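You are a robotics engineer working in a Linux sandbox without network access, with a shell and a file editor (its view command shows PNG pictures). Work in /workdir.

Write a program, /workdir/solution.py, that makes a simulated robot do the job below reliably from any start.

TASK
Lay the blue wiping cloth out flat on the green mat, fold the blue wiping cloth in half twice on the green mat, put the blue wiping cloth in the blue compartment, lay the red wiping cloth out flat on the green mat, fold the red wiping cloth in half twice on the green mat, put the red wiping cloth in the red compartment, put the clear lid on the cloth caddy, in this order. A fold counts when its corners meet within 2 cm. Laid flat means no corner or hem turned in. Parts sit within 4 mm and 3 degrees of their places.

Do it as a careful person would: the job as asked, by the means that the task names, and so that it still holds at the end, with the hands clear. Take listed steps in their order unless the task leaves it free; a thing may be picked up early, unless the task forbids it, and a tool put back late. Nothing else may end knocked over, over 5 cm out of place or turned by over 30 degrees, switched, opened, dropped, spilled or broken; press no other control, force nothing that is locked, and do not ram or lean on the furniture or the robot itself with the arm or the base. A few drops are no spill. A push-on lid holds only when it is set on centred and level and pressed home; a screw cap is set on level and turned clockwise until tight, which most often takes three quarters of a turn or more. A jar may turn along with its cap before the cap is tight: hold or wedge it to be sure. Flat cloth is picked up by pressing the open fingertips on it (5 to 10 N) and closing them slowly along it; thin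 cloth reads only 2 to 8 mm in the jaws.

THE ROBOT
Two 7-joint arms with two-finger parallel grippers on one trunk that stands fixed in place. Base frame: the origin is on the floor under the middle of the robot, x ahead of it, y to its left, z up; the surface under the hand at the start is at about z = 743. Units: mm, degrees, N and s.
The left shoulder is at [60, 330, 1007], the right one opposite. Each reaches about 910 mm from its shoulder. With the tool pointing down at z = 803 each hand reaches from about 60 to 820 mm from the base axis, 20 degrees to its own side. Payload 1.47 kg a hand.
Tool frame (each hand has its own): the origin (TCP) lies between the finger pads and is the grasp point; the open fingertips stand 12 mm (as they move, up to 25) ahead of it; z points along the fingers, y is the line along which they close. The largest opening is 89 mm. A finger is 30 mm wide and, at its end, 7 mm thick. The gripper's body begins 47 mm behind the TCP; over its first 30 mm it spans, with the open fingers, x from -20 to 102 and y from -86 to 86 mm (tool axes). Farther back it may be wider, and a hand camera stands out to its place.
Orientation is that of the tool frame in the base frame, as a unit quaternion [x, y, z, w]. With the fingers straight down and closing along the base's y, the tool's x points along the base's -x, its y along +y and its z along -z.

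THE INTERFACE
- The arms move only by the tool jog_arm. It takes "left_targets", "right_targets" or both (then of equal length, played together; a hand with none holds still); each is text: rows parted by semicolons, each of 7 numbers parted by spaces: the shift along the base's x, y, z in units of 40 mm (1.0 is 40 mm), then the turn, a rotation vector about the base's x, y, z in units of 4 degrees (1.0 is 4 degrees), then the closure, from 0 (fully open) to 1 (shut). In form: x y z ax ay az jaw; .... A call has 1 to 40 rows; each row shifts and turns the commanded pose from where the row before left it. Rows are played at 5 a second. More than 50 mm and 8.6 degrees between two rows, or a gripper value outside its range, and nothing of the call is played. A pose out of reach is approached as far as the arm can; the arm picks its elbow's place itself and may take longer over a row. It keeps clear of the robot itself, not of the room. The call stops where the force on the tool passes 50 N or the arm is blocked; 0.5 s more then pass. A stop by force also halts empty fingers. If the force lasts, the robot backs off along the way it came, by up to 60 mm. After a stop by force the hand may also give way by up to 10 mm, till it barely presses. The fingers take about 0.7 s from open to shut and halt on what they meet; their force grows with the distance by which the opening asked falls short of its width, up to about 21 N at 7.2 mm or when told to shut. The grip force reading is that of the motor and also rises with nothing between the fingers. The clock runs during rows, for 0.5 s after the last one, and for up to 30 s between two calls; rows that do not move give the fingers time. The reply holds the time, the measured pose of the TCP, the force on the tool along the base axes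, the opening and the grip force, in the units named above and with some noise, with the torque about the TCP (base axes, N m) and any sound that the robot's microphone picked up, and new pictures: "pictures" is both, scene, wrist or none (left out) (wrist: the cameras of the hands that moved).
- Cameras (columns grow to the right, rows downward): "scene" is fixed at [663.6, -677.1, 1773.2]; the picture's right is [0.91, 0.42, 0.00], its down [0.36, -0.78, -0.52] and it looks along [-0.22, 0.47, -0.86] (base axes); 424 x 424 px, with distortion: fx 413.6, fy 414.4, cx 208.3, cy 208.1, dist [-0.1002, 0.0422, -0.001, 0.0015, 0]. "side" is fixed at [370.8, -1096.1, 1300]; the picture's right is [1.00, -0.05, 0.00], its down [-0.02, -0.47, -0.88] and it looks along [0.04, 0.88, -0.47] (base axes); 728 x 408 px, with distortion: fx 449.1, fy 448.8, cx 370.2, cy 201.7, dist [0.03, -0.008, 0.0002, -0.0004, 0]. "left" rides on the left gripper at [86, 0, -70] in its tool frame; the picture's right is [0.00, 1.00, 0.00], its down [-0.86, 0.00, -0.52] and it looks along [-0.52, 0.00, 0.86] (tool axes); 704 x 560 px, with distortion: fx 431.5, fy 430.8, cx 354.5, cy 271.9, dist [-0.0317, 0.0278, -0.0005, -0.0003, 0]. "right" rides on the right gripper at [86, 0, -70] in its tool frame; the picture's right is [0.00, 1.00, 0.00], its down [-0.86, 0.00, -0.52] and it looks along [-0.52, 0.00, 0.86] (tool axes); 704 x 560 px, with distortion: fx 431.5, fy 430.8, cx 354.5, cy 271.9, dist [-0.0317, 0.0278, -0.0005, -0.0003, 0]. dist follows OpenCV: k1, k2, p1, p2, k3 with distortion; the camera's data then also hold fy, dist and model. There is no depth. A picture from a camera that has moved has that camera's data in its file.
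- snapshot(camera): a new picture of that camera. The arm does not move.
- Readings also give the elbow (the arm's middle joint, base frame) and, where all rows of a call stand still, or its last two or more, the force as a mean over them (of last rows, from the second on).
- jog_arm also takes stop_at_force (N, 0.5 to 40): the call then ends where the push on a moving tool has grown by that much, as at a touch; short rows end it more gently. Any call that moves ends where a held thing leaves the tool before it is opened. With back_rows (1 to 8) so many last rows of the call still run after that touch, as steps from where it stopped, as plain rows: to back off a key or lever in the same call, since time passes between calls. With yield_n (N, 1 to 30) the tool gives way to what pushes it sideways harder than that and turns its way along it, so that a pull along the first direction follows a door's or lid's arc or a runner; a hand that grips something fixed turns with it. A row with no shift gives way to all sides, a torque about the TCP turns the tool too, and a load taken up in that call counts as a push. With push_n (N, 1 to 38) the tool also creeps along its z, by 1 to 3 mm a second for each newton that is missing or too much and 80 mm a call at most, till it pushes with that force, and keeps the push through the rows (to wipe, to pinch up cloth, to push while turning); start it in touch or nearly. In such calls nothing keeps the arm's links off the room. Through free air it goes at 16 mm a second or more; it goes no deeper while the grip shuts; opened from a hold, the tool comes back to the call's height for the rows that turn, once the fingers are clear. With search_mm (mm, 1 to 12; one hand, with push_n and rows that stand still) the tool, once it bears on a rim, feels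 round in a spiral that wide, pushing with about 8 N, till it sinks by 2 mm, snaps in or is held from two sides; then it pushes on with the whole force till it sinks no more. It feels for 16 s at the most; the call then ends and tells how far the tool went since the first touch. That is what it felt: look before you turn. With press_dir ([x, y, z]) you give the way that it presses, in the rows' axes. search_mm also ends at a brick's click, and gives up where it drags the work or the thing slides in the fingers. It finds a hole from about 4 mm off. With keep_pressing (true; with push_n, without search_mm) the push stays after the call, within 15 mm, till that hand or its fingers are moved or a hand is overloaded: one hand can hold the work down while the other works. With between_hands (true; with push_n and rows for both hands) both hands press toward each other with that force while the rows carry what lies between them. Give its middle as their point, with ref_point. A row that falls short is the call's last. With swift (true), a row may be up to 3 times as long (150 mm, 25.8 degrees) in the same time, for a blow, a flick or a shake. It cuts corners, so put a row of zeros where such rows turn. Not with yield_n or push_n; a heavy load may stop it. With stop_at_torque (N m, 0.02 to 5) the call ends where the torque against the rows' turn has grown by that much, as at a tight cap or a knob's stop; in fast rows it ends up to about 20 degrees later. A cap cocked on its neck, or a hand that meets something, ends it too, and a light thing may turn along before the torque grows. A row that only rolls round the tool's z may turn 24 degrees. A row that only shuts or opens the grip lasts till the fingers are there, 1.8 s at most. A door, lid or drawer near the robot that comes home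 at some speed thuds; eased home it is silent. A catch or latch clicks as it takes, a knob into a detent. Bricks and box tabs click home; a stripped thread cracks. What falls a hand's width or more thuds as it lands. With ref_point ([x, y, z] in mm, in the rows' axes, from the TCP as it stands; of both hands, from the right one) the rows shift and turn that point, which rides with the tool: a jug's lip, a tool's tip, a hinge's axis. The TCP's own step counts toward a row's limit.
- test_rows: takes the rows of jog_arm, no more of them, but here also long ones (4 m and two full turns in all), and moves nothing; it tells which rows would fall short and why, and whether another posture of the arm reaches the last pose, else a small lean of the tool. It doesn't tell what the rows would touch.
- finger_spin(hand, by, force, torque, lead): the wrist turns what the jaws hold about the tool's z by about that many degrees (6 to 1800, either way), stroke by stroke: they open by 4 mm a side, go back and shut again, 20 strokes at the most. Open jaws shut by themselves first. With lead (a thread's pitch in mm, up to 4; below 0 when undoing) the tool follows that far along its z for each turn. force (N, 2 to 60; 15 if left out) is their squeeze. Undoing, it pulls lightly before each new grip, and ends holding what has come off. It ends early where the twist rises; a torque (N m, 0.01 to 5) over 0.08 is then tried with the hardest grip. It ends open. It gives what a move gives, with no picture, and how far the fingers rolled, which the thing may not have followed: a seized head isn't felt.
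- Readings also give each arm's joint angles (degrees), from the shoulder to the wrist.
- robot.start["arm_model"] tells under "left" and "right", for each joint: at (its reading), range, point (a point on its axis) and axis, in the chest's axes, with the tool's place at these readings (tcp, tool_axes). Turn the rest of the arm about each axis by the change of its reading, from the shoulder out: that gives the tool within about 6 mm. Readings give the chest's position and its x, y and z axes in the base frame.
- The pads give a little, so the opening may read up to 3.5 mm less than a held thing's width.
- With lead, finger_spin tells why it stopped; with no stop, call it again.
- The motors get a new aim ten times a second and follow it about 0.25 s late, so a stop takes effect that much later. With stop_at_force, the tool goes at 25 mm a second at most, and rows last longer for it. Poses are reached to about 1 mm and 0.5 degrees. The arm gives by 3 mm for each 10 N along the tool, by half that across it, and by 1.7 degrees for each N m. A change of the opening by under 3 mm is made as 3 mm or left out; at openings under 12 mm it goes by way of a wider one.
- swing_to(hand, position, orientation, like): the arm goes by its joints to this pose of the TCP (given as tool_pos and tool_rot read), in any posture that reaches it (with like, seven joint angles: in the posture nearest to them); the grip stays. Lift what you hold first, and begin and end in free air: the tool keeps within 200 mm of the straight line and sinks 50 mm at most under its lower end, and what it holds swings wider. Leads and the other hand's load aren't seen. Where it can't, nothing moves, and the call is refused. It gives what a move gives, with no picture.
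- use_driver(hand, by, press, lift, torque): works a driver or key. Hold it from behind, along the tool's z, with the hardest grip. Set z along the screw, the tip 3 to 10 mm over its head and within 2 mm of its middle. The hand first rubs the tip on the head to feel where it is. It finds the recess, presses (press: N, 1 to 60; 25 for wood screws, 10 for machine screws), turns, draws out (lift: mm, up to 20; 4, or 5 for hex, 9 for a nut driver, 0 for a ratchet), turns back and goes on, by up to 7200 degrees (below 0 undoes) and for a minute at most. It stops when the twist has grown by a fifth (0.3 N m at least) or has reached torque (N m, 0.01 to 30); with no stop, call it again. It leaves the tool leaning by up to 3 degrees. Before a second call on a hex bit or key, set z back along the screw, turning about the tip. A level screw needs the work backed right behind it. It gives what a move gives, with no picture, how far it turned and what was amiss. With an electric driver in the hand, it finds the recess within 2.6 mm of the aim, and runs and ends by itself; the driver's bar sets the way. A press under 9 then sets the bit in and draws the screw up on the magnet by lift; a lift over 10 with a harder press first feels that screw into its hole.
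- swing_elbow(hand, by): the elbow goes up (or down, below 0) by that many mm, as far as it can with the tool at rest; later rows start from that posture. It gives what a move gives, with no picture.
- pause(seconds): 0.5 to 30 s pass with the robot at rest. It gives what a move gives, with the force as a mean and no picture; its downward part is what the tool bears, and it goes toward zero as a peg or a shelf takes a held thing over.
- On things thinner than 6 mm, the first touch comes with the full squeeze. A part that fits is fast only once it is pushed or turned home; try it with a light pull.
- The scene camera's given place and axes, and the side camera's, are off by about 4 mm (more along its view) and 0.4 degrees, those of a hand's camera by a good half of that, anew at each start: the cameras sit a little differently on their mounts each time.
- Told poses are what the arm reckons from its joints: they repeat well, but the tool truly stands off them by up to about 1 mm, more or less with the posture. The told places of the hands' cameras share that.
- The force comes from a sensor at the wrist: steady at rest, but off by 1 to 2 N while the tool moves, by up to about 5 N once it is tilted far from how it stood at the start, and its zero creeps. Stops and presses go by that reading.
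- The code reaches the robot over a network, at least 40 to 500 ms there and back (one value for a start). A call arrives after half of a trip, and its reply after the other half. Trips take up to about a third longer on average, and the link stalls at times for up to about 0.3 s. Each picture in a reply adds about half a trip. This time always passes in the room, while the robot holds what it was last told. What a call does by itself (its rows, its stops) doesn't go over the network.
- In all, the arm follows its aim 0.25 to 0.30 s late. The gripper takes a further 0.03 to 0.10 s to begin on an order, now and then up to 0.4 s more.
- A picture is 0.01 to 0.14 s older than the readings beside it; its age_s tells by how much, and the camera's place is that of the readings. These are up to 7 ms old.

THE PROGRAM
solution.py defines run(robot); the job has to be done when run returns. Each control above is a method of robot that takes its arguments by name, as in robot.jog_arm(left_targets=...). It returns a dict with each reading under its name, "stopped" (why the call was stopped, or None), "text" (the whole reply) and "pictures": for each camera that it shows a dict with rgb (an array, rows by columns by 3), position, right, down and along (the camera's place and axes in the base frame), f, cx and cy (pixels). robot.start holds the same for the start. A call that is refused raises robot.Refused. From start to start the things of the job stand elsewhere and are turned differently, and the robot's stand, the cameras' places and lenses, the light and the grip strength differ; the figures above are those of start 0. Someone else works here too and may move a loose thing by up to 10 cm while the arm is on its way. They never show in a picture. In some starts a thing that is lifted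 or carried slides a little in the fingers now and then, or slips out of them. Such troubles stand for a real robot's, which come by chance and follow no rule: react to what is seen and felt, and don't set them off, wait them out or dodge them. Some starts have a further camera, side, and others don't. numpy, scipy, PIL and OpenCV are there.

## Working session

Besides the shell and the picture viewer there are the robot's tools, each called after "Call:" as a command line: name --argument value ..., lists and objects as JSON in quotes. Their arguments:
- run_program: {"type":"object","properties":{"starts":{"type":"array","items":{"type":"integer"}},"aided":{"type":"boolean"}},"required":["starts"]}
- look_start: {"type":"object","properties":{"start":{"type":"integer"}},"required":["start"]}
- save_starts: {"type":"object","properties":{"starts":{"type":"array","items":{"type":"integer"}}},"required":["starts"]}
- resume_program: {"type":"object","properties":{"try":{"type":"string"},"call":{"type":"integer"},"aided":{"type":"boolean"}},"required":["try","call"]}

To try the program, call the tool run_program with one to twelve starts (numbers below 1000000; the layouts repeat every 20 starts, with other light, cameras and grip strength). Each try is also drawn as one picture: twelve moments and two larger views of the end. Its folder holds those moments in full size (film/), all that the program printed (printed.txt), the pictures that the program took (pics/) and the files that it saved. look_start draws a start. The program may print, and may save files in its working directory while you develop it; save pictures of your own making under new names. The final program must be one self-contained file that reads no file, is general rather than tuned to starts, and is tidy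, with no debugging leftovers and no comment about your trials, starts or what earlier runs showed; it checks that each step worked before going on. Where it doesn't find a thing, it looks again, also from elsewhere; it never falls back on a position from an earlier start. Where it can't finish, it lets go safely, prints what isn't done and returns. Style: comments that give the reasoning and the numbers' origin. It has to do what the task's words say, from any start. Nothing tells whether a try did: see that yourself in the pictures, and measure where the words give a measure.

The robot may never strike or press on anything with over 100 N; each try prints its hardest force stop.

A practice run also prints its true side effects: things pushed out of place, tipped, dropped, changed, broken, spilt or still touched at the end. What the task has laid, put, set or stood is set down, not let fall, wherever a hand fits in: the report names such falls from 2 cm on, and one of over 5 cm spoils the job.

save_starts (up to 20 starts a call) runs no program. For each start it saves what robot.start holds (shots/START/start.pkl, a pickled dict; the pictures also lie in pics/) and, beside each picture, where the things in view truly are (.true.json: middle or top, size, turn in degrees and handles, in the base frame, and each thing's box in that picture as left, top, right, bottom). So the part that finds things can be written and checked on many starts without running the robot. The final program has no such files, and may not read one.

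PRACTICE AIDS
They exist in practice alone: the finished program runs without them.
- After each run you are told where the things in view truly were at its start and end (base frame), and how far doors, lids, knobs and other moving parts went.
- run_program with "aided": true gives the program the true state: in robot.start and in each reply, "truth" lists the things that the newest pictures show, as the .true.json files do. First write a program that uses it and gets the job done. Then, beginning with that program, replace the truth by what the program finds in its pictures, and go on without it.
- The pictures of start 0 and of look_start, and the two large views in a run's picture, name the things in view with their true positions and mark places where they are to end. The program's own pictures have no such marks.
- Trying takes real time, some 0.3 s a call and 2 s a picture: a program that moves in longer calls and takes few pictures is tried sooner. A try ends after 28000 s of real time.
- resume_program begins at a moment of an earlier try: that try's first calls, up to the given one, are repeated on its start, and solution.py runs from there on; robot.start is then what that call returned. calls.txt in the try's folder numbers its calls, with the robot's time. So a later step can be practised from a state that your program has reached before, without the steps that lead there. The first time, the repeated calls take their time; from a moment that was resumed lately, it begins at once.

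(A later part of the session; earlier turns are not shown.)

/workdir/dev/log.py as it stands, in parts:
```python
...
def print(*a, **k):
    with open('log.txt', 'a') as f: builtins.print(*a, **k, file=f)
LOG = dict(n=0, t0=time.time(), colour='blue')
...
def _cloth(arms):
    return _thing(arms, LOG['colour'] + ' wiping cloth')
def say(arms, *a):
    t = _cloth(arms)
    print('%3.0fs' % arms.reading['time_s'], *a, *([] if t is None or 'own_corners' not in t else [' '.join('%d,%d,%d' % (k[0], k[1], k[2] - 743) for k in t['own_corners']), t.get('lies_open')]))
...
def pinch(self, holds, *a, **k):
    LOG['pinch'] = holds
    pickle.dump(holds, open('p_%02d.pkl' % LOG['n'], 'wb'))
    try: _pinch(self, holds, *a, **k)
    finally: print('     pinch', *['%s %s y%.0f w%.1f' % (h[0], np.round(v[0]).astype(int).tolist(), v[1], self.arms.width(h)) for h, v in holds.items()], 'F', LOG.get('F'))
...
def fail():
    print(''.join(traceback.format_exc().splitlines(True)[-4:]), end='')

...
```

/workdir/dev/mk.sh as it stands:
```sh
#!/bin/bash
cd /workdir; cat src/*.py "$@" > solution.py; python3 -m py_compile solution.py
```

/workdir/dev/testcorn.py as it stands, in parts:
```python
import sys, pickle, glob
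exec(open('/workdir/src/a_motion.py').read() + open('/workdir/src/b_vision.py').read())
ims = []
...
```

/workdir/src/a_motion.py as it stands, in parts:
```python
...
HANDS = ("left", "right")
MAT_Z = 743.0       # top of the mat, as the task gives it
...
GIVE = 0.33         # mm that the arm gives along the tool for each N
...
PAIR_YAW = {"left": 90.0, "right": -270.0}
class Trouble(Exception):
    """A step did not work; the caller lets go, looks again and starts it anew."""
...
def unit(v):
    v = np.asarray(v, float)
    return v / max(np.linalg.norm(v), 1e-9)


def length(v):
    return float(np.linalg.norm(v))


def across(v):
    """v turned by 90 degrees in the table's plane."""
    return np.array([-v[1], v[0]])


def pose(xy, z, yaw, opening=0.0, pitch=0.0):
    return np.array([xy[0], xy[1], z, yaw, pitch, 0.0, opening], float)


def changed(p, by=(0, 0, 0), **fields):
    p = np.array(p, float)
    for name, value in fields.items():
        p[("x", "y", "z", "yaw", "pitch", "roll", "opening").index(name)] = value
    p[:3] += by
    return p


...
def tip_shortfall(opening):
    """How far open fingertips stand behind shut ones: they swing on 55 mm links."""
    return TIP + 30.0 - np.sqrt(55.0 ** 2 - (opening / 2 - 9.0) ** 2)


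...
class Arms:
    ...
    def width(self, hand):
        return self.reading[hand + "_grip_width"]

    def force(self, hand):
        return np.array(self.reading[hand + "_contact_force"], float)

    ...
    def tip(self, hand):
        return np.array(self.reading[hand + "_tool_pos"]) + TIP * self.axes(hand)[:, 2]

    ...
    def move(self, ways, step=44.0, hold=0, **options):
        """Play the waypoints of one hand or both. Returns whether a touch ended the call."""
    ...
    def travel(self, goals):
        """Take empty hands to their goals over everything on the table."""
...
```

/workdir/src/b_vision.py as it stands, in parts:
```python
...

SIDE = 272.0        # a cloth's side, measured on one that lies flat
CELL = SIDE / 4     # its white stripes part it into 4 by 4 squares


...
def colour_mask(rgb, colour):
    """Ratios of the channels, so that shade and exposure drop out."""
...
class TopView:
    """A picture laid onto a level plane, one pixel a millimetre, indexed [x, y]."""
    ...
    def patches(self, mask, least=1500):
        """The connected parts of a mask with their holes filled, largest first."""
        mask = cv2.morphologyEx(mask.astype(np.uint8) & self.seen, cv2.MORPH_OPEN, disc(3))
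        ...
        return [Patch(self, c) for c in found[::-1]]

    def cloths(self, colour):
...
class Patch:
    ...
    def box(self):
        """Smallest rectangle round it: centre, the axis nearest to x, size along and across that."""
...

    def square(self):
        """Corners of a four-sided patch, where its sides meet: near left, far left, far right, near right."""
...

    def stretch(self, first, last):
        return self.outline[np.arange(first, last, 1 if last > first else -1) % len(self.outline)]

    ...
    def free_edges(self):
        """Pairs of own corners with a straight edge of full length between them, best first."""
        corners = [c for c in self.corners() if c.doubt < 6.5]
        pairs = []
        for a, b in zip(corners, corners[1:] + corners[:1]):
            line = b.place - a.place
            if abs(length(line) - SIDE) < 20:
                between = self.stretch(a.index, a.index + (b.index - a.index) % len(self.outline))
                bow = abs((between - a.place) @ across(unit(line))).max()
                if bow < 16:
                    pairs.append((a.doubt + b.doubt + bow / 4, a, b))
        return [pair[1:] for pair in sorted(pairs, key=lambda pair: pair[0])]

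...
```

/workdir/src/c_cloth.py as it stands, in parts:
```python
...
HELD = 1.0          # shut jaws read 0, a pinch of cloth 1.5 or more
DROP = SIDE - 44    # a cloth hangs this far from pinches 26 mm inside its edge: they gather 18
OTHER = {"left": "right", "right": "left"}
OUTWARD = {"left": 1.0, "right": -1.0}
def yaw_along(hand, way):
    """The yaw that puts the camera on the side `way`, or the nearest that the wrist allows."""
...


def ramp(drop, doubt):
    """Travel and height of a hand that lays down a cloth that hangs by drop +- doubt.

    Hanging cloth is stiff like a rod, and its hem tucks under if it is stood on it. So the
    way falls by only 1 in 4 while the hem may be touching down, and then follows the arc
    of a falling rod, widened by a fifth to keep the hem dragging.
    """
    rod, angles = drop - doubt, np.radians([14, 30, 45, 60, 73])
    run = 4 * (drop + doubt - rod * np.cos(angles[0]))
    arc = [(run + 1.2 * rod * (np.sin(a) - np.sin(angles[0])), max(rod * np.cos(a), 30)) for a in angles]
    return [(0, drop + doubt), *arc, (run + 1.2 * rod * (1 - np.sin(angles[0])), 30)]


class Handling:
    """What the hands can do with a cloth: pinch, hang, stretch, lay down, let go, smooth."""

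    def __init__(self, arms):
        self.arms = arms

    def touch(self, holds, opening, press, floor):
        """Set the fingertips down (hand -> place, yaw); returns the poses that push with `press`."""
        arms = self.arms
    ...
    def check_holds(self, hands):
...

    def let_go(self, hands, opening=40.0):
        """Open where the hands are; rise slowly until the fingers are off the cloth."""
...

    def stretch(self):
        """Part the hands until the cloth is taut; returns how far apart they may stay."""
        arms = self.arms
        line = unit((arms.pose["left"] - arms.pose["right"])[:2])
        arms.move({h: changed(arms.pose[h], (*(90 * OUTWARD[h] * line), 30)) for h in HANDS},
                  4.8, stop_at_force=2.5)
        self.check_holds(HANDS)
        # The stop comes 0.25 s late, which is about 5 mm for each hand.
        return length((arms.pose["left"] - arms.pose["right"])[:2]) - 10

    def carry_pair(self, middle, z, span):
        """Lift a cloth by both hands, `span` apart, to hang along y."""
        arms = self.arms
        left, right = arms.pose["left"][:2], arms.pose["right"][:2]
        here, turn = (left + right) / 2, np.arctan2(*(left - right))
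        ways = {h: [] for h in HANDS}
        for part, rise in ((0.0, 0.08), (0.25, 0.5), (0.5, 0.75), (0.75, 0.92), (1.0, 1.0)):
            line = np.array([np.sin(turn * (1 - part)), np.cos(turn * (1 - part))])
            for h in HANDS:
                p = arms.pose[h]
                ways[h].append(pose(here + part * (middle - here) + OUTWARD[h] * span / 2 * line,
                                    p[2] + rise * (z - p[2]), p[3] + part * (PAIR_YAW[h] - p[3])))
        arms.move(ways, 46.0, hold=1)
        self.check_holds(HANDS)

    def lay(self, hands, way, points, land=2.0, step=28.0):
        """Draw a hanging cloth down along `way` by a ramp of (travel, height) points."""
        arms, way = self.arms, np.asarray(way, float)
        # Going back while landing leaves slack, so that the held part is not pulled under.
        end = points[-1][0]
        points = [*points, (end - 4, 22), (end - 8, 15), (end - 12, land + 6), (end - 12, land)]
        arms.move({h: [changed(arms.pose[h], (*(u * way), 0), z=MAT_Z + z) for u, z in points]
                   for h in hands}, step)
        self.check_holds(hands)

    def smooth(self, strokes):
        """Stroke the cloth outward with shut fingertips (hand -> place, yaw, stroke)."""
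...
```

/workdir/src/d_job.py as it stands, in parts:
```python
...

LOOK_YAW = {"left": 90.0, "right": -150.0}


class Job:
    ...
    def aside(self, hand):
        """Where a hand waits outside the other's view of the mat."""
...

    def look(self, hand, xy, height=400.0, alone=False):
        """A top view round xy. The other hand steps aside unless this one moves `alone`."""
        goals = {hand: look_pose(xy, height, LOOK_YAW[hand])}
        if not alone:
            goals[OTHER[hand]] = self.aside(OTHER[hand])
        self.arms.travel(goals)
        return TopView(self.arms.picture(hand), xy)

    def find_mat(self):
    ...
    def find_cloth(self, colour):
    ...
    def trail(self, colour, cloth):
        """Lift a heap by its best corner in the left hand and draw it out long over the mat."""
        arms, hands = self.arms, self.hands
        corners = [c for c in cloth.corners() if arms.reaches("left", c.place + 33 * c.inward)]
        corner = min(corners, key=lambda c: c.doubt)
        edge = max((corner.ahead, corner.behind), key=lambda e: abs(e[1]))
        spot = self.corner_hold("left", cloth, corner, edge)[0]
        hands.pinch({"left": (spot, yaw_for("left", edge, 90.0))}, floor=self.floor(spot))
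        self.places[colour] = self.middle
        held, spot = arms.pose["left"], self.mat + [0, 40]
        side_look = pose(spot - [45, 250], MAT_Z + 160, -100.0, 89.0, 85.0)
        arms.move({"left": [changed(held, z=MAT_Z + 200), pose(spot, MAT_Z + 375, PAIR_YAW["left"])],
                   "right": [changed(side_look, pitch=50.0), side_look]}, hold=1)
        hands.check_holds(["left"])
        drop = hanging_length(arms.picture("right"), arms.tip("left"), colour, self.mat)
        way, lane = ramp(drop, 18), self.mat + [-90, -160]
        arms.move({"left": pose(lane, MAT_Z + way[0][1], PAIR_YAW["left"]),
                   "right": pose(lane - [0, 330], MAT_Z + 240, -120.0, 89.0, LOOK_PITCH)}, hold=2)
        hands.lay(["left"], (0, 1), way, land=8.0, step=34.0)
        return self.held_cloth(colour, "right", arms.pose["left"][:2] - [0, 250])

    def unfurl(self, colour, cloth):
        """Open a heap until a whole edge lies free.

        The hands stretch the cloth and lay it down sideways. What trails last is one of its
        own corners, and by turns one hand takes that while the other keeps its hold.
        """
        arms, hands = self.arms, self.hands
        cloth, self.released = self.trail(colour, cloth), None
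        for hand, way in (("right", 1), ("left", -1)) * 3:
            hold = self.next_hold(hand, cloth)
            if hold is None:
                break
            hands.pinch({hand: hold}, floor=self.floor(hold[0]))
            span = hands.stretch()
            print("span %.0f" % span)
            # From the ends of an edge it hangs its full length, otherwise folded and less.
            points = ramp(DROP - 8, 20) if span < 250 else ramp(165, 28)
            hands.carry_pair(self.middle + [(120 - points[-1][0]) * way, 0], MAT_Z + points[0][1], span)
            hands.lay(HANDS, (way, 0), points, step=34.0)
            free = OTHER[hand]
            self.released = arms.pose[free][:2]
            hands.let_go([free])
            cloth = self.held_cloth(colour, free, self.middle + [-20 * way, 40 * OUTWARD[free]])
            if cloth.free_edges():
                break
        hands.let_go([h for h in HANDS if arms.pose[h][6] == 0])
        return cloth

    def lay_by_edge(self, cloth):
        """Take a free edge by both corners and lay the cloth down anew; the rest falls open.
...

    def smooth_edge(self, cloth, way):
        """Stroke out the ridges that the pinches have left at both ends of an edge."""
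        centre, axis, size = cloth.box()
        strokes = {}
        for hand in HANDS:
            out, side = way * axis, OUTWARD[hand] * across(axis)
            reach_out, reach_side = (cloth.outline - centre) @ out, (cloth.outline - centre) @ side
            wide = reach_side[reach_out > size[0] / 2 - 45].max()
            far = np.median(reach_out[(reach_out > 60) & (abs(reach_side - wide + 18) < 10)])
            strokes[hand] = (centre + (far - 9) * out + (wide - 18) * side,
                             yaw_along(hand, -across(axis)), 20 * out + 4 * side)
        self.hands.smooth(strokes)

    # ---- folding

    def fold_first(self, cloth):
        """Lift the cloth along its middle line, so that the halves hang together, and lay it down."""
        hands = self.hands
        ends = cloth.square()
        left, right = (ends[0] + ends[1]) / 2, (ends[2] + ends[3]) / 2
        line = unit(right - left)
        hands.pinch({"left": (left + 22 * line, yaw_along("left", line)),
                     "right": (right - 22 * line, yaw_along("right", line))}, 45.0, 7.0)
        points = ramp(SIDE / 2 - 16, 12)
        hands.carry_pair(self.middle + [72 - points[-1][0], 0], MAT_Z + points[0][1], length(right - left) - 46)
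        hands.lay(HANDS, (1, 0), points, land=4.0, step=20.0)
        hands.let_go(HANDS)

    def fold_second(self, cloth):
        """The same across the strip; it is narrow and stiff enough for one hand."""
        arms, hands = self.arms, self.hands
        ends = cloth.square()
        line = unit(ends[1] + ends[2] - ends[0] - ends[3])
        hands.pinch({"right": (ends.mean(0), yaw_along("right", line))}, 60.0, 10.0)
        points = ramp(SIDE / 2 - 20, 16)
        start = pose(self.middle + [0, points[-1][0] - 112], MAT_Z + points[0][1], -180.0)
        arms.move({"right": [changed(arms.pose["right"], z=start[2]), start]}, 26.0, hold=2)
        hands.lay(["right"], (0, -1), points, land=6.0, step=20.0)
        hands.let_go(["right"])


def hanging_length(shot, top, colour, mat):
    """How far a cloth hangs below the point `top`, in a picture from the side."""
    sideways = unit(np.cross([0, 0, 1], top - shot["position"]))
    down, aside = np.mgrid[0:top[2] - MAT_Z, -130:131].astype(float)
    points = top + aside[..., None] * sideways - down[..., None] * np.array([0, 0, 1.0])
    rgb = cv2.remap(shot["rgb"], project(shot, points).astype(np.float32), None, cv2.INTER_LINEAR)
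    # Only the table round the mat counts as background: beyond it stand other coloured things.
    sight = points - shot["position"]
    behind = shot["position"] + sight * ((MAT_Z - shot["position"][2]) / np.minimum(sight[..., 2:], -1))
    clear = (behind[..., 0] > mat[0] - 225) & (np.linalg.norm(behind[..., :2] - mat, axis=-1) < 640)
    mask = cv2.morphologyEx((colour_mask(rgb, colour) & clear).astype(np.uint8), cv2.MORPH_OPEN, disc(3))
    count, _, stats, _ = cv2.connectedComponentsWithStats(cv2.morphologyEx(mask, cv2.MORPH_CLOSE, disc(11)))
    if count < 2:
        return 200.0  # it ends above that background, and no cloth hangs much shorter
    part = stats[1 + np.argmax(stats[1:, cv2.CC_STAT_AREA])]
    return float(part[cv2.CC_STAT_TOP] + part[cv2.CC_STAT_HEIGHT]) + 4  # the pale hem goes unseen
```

View /workdir/t.png

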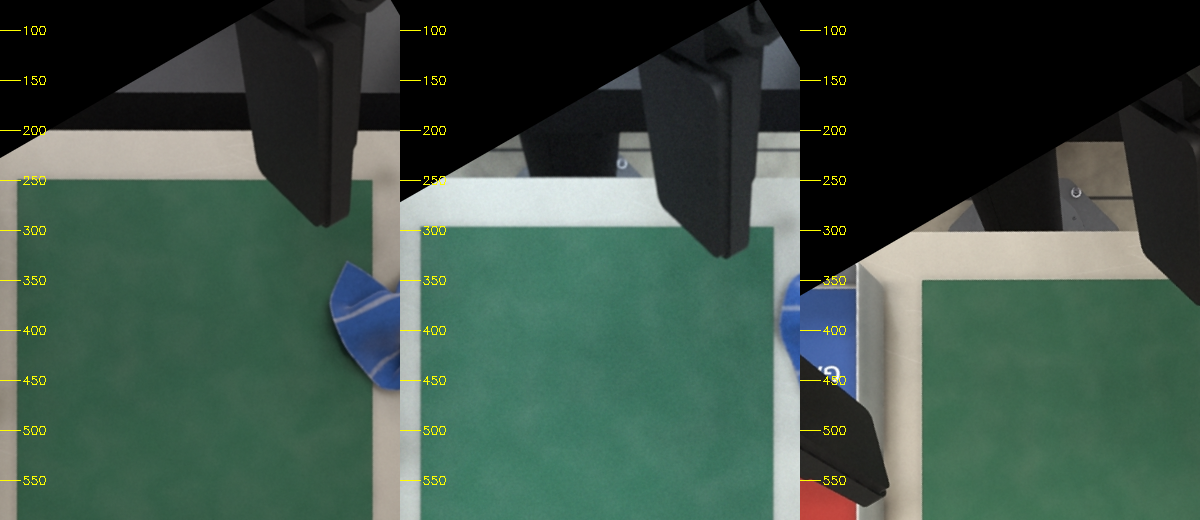

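```bash
cd /workdir
python3 - <<'E'
import re
p='src/b_vision.py'; s=open(p).read()
s=s.replace('''SIDE = 272.0        # a cloth's side, measured on one that lies flat
CELL = SIDE / 4     # its white stripes part it into 4 by 4 squares
''','''SIDE = 274.0        # a cloth's side, measured on one that lies flat
SEEN = SIDE + 7     # the same in an outline, which takes in some blur and shadow
CELL = SIDE / 4     # its white stripes part it into 4 by 4 squares
''')
s=s.replace("if abs(length(line) - SIDE) < 20:","if -28 < length(line) - SEEN < 14:")
s=s.replace('''    def stretch(self, first, last):''','''    def measures(self):
        """Sides (left, far, right, near), the most that a corner is cut off, the deepest dent."""
        ends = self.square()
        sides = np.roll(ends, -1, 0) - ends
        cut = max(np.linalg.norm(self.outline - end, axis=1).min() for end in ends)
        depth = np.min([abs((self.outline - end) @ across(unit(side))) for end, side in zip(ends, sides)], 0)
        return np.linalg.norm(sides, axis=1), float(cut), float(depth.max())

    def stretch(self, first, last):''')
open(p,'w').write(s)

p='src/c_cloth.py'; s=open(p).read()
a=s.index('def ramp('); b=s.index('class Handling')
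s=s[:a]+'''def ramp(drop, doubt, shallow=4.0):
    """Travel and height of a hand that lays down a cloth that hangs by drop +- doubt.

    A hem tucks under if the cloth is stood on it. So the way falls by only 1 in `shallow`
    while the hem may be touching down. It never gets steeper than 1 in 1, for then the
    hand would pay out more cloth than it covers ground, and that makes a pleat.
    """
    rod = drop - doubt
    points = [(0.0, drop + doubt)]
    for z, run in ((rod - 6, shallow), (0.8 * rod - 5, 2.0), (35.0, 1.0), (30.0, 3.0)):
        points.append((points[-1][0] + run * (points[-1][1] - z), z))
    return points


def roll_for(yaw, way, lean):
    """The roll that makes the fingertips trail by `lean` when the hand goes along `way`."""
    return lean * np.sign(np.array([-np.sin(np.radians(yaw)), np.cos(np.radians(yaw))]) @ way)


'''+s[b:]
s=s.replace("DROP = SIDE - 44 ","DROP = SIDE - 44 ")
s=s.replace('''    def stretch(self):''','''    def slip_off(self, hands, way):
        """Let go of a fold with leaning fingers: forward first, or they would flick it back."""
        self.arms.move({h: [changed(self.arms.pose[h], (*(u * np.asarray(way)), up), opening=18.0)
                            for u, up in ((1, 1), (3, 2), (14, 5), (30, 14), (36, 80))] for h in hands})

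    def stretch(self):''')
s=s.replace('''    def carry_pair(self, middle, z, span):
        """Lift a cloth by both hands, `span` apart, to hang along y."""
        arms = self.arms
''','''    def carry_pair(self, middle, z, span, lean=0.0):
        """Lift a cloth by both hands, `span` apart, to hang along y."""
        arms = self.arms
        # Closer than 200 mm the left camera would meet the right hand, so the left leans away.
        pitch = {"left": np.clip(0.6 * (200 - span), 0, 28), "right": 0.0}
''')
s=s.replace('''                ways[h].append(pose(here + part * (middle - here) + OUTWARD[h] * span / 2 * line,
                                    p[2] + rise * (z - p[2]), p[3] + part * (PAIR_YAW[h] - p[3])))
''','''                to = pose(here + part * (middle - here) + OUTWARD[h] * span / 2 * line, p[2] + rise * (z - p[2]),
                          p[3] + part * (PAIR_YAW[h] - p[3]), 0.0, rise * pitch[h])
                ways[h].append(changed(to, roll=part * roll_for(PAIR_YAW[h], (1, 0), lean)))
''')
s=s.replace('''    def lay(self, hands, way, points, land=2.0, step=28.0):''','''    def lay(self, hands, way, points, land=2.0, step=28.0, back=12.0):''')
s=s.replace('''points = [*points, (end - 4, 22), (end - 8, 15), (end - 12, land + 6), (end - 12, land)]''',
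'''points = [*points, (end - back / 3, 22), (end - back * 2 / 3, 16), (end - back, land + 4), (end - back, land)]''')
s+='''
    def spread_out(self, hand, opening, floor):
        """Undo a wide pinch: set the fingertips down and open them along the cloth."""
        arms = self.arms
        arms.move({hand: changed(arms.pose[hand], z=floor + 22)}, 22.0, hold=1)
        zero, p = arms.force(hand)[2], changed(arms.pose[hand], z=floor + 3)
        for _ in range(4):
            arms.move({hand: p}, 7.0, hold=1)
            push = arms.force(hand)[2] - zero
            p = changed(p, (0, 0, GIVE * (push - 3) - 1.5 * (push < 1)))
            if push >= 1:
                break
        way = [changed(p, (0, 0, -tip_shortfall(w)), opening=w, yaw=p[3] + 0.6 * (k % 2))
               for k, w in enumerate([*np.linspace(13, opening, int(opening / 9)), opening])]
        arms.move({hand: way + [changed(way[-1], (0, 0, up)) for up in (8, 30, 120)]})
'''
open(p,'w').write(s)

p='src/d_job.py'; s=open(p).read()
s=s.replace('''LOOK_YAW = {"left": 90.0, "right": -150.0}
''','''LOOK_YAW = {"left": 90.0, "right": -150.0}
V = dict(lean=30.0, shallow=6.0, taut=0.0, step=20.0, bias=0.0, w=60.0, turn=0.0, press=10.0, back=0.0)
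''')
s=s.replace('''    def look(self, hand, xy''','''    def make_room(self, hand):
        """Send the other hand aside if it is not there yet."""
        goal = self.aside(OTHER[hand])
        if length((goal - self.arms.pose[OTHER[hand]])[:3]) > 20:
            self.arms.travel({OTHER[hand]: goal})

    def look(self, hand, xy''')
s=s.replace('''        corner = min(corners, key=lambda c: c.doubt)
''','''        if not corners:
            raise Trouble("no corner of the %s cloth is within reach" % colour)
        corner = min(corners, key=lambda c: c.doubt)
        self.make_room("left")
''')
s=s.replace('''            print("span %.0f" % span)
''','''            print("span %.0f" % span)
            if span < 150:
                raise Trouble("the hands hold the cloth too near together")
''')
s=s.replace("hands.carry_pair(self.middle + [(120 - points[-1][0]) * way, 0]","hands.carry_pair(self.middle + [(135 - points[-1][0]) * way, 0]")
s=s.replace("points = ramp(DROP - 8, 20) if span < 250 else ramp(165, 28)","points = ramp(DROP - 8, 18) if span < 250 else ramp(165, 28)")
a=s.index('    def smooth_edge('); b=s.index('def hanging_length')
s=s[:a]+'''    def smooth_edge(self, cloth, way):
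        """Stroke out the ridges that the pinches have left at both ends of an edge."""
        centre, axis, size = cloth.box()
        strokes = {}
        for hand in HANDS:
            out, side = way * axis, OUTWARD[hand] * across(axis)
            reach_out, reach_side = (cloth.outline - centre) @ out, (cloth.outline - centre) @ side
            wide = reach_side[reach_out > size[0] / 2 - 70].max()
            lane = reach_out[abs(reach_side - wide + 22) < 8]
            far, near = np.median(lane[lane > 0]), np.median(lane[lane < 0])
            # The stroke is as long as that side is short; a little more only slides the cloth.
            stroke = np.clip(SEEN - (far - near) + 10, 14, 70)
            strokes[hand] = (centre + (far - 10) * out + (wide - 20) * side,
                             yaw_along(hand, -across(axis)), stroke * out + 4 * side)
        self.hands.smooth(strokes)

    def on_mat(self, cloth):
        return bool((abs(cloth.outline - self.mat) < self.mat_size / 2 + 3).all())

    def is_flat(self, cloth):
        sides, cut, dent = cloth.measures()
        return cloth.whole and self.on_mat(cloth) and sides.min() > SEEN - 11 and cut < 10 and dent < 10

    def lay_flat(self, colour):
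        cloth = self.find_cloth(colour)
        for _ in range(6):
            if self.is_flat(cloth):
                return cloth
            way = self.lay_by_edge(cloth) or self.lay_by_edge(self.unfurl(colour, cloth))
            cloth = self.find_cloth(colour)
            for _ in range(2):
                # Ridges and a pleat take a fifth at most; more is a flap, which no stroke opens.
                if way and not self.is_flat(cloth) and cloth.area > 0.78 * SEEN ** 2:
                    area = cloth.area
                    self.smooth_edge(cloth, way)
                    cloth = self.find_cloth(colour)
                    if cloth.area < area + 0.01 * SEEN ** 2:
                        break
        raise Trouble("the %s cloth does not come flat" % colour)

    # ---- folding

    def fold_first(self, cloth):
        """Lift the cloth along its middle line, so that the halves hang together, and lay it down."""
        hands = self.hands
        ends = cloth.square()
        left, right = (ends[0] + ends[1]) / 2, (ends[2] + ends[3]) / 2
        line = unit(right - left)
        bias = V["bias"] * across(line)
        hands.pinch({"left": (left + 22 * line + bias, yaw_along("left", line)),
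                     "right": (right - 22 * line + bias, yaw_along("right", line))}, 45.0, 7.0)
        points = ramp(SIDE / 2 - 20, 9, V["shallow"])
        end = np.clip(500, self.mat[0] - 35, self.mat[0] + 45)
        hands.carry_pair(np.array([end - points[-1][0], self.middle[1]]), MAT_Z + points[0][1],
                         length(right - left) - 44 + V["taut"], V["lean"])
        hands.lay(HANDS, (1, 0), points, land=4.0 + V["lean"] / 6, step=V["step"], back=V["back"])
        hands.slip_off(HANDS, (1, 0))

    def fold_second(self, cloth):
        """The same across the strip; it is narrow and stiff enough for one hand."""
        arms, hands = self.arms, self.hands
        ends = cloth.square()
        line = unit(ends[1] + ends[2] - ends[0] - ends[3])
        self.make_room("right")
        hands.pinch({"right": (ends.mean(0) - V["bias"] * across(line), yaw_along("right", line))},
                    V["w"], V["press"], MAT_Z + 2)
        points = ramp(SIDE / 2 - V["w"] / 2 + 4, 12, V["shallow"])
        start = pose((self.middle[0], self.mat[1] + points[-1][0] - 75), MAT_Z + points[0][1], -180.0)
        start[5] = roll_for(start[3], (0, -1), V["lean"])
        arms.move({"right": [changed(arms.pose["right"], z=start[2]), start]}, 30.0, hold=2)
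        hands.lay(["right"], (0, -1), points, land=7.0 + V["lean"] / 6, step=V["step"], back=V["back"])
        hands.slip_off(["right"], (0, -1))

    # ---- stowing

    def find_compartment(self, colour):
        """Centre of a compartment's coloured floor, seen from straight above."""
        place = self.mat + [-95 if colour == "blue" else 85, -305]
        for _ in range(3):
            view = self.look("right", place, 330.0)
            floors = [p for p in view.patches(colour_mask(view.rgb, colour), 15000) if length(p.centre - place) < 180]
            if not floors:
                raise Trouble("the %s compartment is not in view" % colour)
            off, place = length(floors[0].box()[0] - place), floors[0].box()[0]
            if off < 40:
                return place
        return place

    def stow(self, cloth, place):
        """Gather all four layers in a wide pinch, and spread them out again in the compartment."""
        arms, hands = self.arms, self.hands
        centre, axis, _ = cloth.box()
        hands.pinch({"right": (centre, yaw_along("right", axis) + V["turn"])}, V["w"], V["press"], MAT_Z + 7)
        high = changed(arms.pose["right"], z=MAT_Z + 135)
        arms.move({"right": [high, pose(place, high[2], V["turn"] - 180)]}, 36.0, hold=1)
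        hands.check_holds(["right"])
        hands.spread_out("right", V["w"], MAT_Z + 8)

    def recover(self):
        """Set down what the hands hold, over the mat, and open them."""
        arms = self.arms
        holding = [h for h in HANDS if arms.pose[h][6] == 0 and arms.width(h) >= HELD]
        if holding:
            shift = self.middle - np.mean([arms.pose[h][:2] for h in holding], 0)
            for h in set(HANDS) - set(holding):
                arms.travel({h: self.aside(h)})
            arms.move({h: [changed(arms.pose[h], z=max(arms.pose[h][2], MAT_Z + 120)),
                           changed(arms.pose[h], (*shift, 0), z=MAT_Z + 20, roll=0.0)] for h in holding}, 30.0)
            self.hands.let_go(holding)


'''+s[b:]
open(p,'w').write(s)
E
cat >> dev/log.py <<'E'

import os, random, itertools
def own(arms):
    t = _cloth(arms)
    return None if t is None or 'own_corners' not in t else np.array(t['own_corners'], float)
def pairs(arms):
    "lower minus upper, for the best pairing"
    k = own(arms)
    if k is None: return []
    best = min((((0, 1), (2, 3)), ((0, 3), (1, 2))), key=lambda q: sum(length(k[a] - k[b]) for a, b in q))
    best = sorted(best, key=lambda ab: -k[list(ab), 1].mean())
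    return [(k[a] - k[b]) * (1 if k[a][2] < k[b][2] else -1) for a, b in best]
def spread(arms):
    k = own(arms)
    return 999 if k is None else max(length(a - b) for a, b in itertools.combinations(k, 2))
def meas(c):
    s, cut, dent = c.measures()
    return 'sides %s cut %.0f dent %.0f area %.3f at %s %+.0f' % (s.round().astype(int).tolist(), cut, dent, c.area / SEEN ** 2, c.centre.round().astype(int).tolist(), np.degrees(np.arcsin(c.box()[1][1])))
def traced(cls, name, after=None):
    f = getattr(cls, name)
    def g(self, *a, **k):
        if after is None: say(self.arms, '>>', name)
        r = f(self, *a, **k)
        if after: after(self, name, r)
        return r
    setattr(cls, name, g)
for n in ('trail', 'unfurl', 'smooth_edge', 'fold_first', 'fold_second', 'stow', 'recover'): traced(Job, n)
traced(Job, 'find_cloth', lambda s, n, r: print('     seen', meas(r)))
traced(Job, 'lay_by_edge', lambda s, n, r: say(s.arms, '<< lay_by_edge', r))
def _tips(s): return ' '.join('%s(%d,%d,%d)w%.1f' % (h[0], *(s.arms.tip(h) - [0, 0, 743]), s.arms.width(h)) for h in HANDS if s.arms.pose[h][6] == 0)
_lay = Handling.lay
def lay(self, *a, **k):
    say(self.arms, '   hang', _tips(self)); _lay(self, *a, **k); say(self.arms, '   laid', _tips(self))
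Handling.lay = lay
_spread_out = Handling.spread_out
def spread_out(self, *a, **k):
    say(self.arms, '   hang', _tips(self)); _spread_out(self, *a, **k)
Handling.spread_out = spread_out
def vary(**choices):
    V.update({k: random.choice(v) for k, v in choices.items()})
    return ' '.join('%s=%g' % (k, V[k]) for k in choices)
def ints(v): return np.round(v).astype(int).tolist()
E
cat > dev/t4.py <<'E'

def run(robot):
    job = Job(robot); arms = job.arms; random.seed(os.urandom(8)); print(os.getcwd())
    late = lambda: time.time() - LOG['t0'] > 1900
    job.find_mat()
    for c in ('blue', 'red'):
        LOG['colour'] = c
        while not late():
            try:
                cloth = job.lay_flat(c); say(arms, 'FLAT')
                v = vary(lean=[0, 25, 40], shallow=[4, 7], taut=[-1, 3, 7], step=[20, 40], back=[0], bias=[0])
                job.fold_first(cloth); cloth = job.find_cloth(c)
                p = pairs(arms); print('R1', v, [ints(q) for q in p], meas(cloth))
                if max(map(length, p)) > 20 or late(): continue
                v = vary(lean=[0, 25, 40], shallow=[4, 7], w=[60, 75], press=[10], step=[20, 40])
                job.fold_second(cloth); place = job.find_compartment(c); cloth = job.find_cloth(c)
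                print('R2', v, '%.0f' % spread(arms), ints(own(arms) - own(arms).mean(0)), meas(cloth))
                if spread(arms) > 50: continue
                v = vary(w=[60, 80], press=[8, 14], turn=[0, 45, 90, -45])
                job.stow(cloth, place); job.look('right', place, 330.0)
                print('R3', v, '%.0f' % spread(arms), ints(own(arms) - own(arms).mean(0)), ints(place), _cloth(arms))
                break
            except Trouble:
                fail()
                try: job.recover()
                except Exception: fail(); return
            except Exception:
                fail(); return
    print('real %.0f' % (time.time() - LOG['t0']))
E
dev/mk.sh dev/log.py dev/t4.py; python3 - <<'E'
import glob, pickle
exec(''.join(open(f).read() for f in sorted(glob.glob('/workdir/src/*.py'))))
for a in [(DROP,14),(DROP-8,18),(165,28),(117,9,4),(117,9,7),(111,12,7),(280,18)]: print(a, np.round(ramp(*a)).tolist())
for f in sorted(glob.glob('runs/018_start*/k_*.pkl')):
    shot,t,tips,col,_ = pickle.load(open(f,'rb'))
    if t and t.get('lies_open',0)>0.85 and shot['along'][2]<-0.8:
        v=TopView(shot,t['centre'][:2]); P=v.cloths(col)[0]; s,c,d=P.measures(); k=np.array(t['own_corners'])
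        print(f[5:], t['lies_open'], s.round(), round(c), round(d), round(P.area/SEEN**2,3), np.linalg.norm(k-np.roll(k,1,0),axis=1).round(), P.whole)
E
```

```text
(230.0, 14) [[0.0, 244.0], [136.0, 210.0], [220.0, 168.0], [353.0, 35.0], [368.0, 30.0]]
(222.0, 18) [[0.0, 240.0], [168.0, 198.0], [248.0, 158.0], [371.0, 35.0], [386.0, 30.0]]
(165, 28) [[0.0, 193.0], [248.0, 131.0], [301.0, 105.0], [370.0, 35.0], [385.0, 30.0]]
(117, 9, 4) [[0.0, 126.0], [96.0, 102.0], [137.0, 81.0], [184.0, 35.0], [199.0, 30.0]]
(117, 9, 7) [[0.0, 126.0], [168.0, 102.0], [209.0, 81.0], [256.0, 35.0], [271.0, 30.0]]
(111, 12, 7) [[0.0, 123.0], [210.0, 93.0], [248.0, 74.0], [287.0, 35.0], [302.0, 30.0]]
(280, 18) [[0.0, 298.0], [168.0, 256.0], [271.0, 205.0], [440.0, 35.0], [455.0, 30.0]]
018_start0/k_07.pkl 0.94 [259. 279. 272. 282.] 7 5 0.947 [250. 275. 260. 275.] True
018_start0/k_08.pkl 0.99 [275. 282. 282. 278.] 7 13 0.991 [267. 274. 272. 278.] False
018_start1/k_08.pkl 0.86 [227. 283. 258. 278.] 9 7 0.863 [217. 275. 246. 278.] True
018_start7/k_11.pkl 0.87 [216. 265. 273. 287.] 14 14 0.848 [265. 273. 199. 273.] True
```

```bash
cd /workdir; dev/mk.sh dev/log.py dev/t4.py; tail -5 solution.py; grep -c "def lay_flat" solution.py; ls runs | tail -3
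```

```text
                try: job.recover()
                except Exception: fail(); return
            except Exception:
                fail(); return
    print('real %.0f' % (time.time() - LOG['t0']))
1
018_start6
018_start7
019_start7
```

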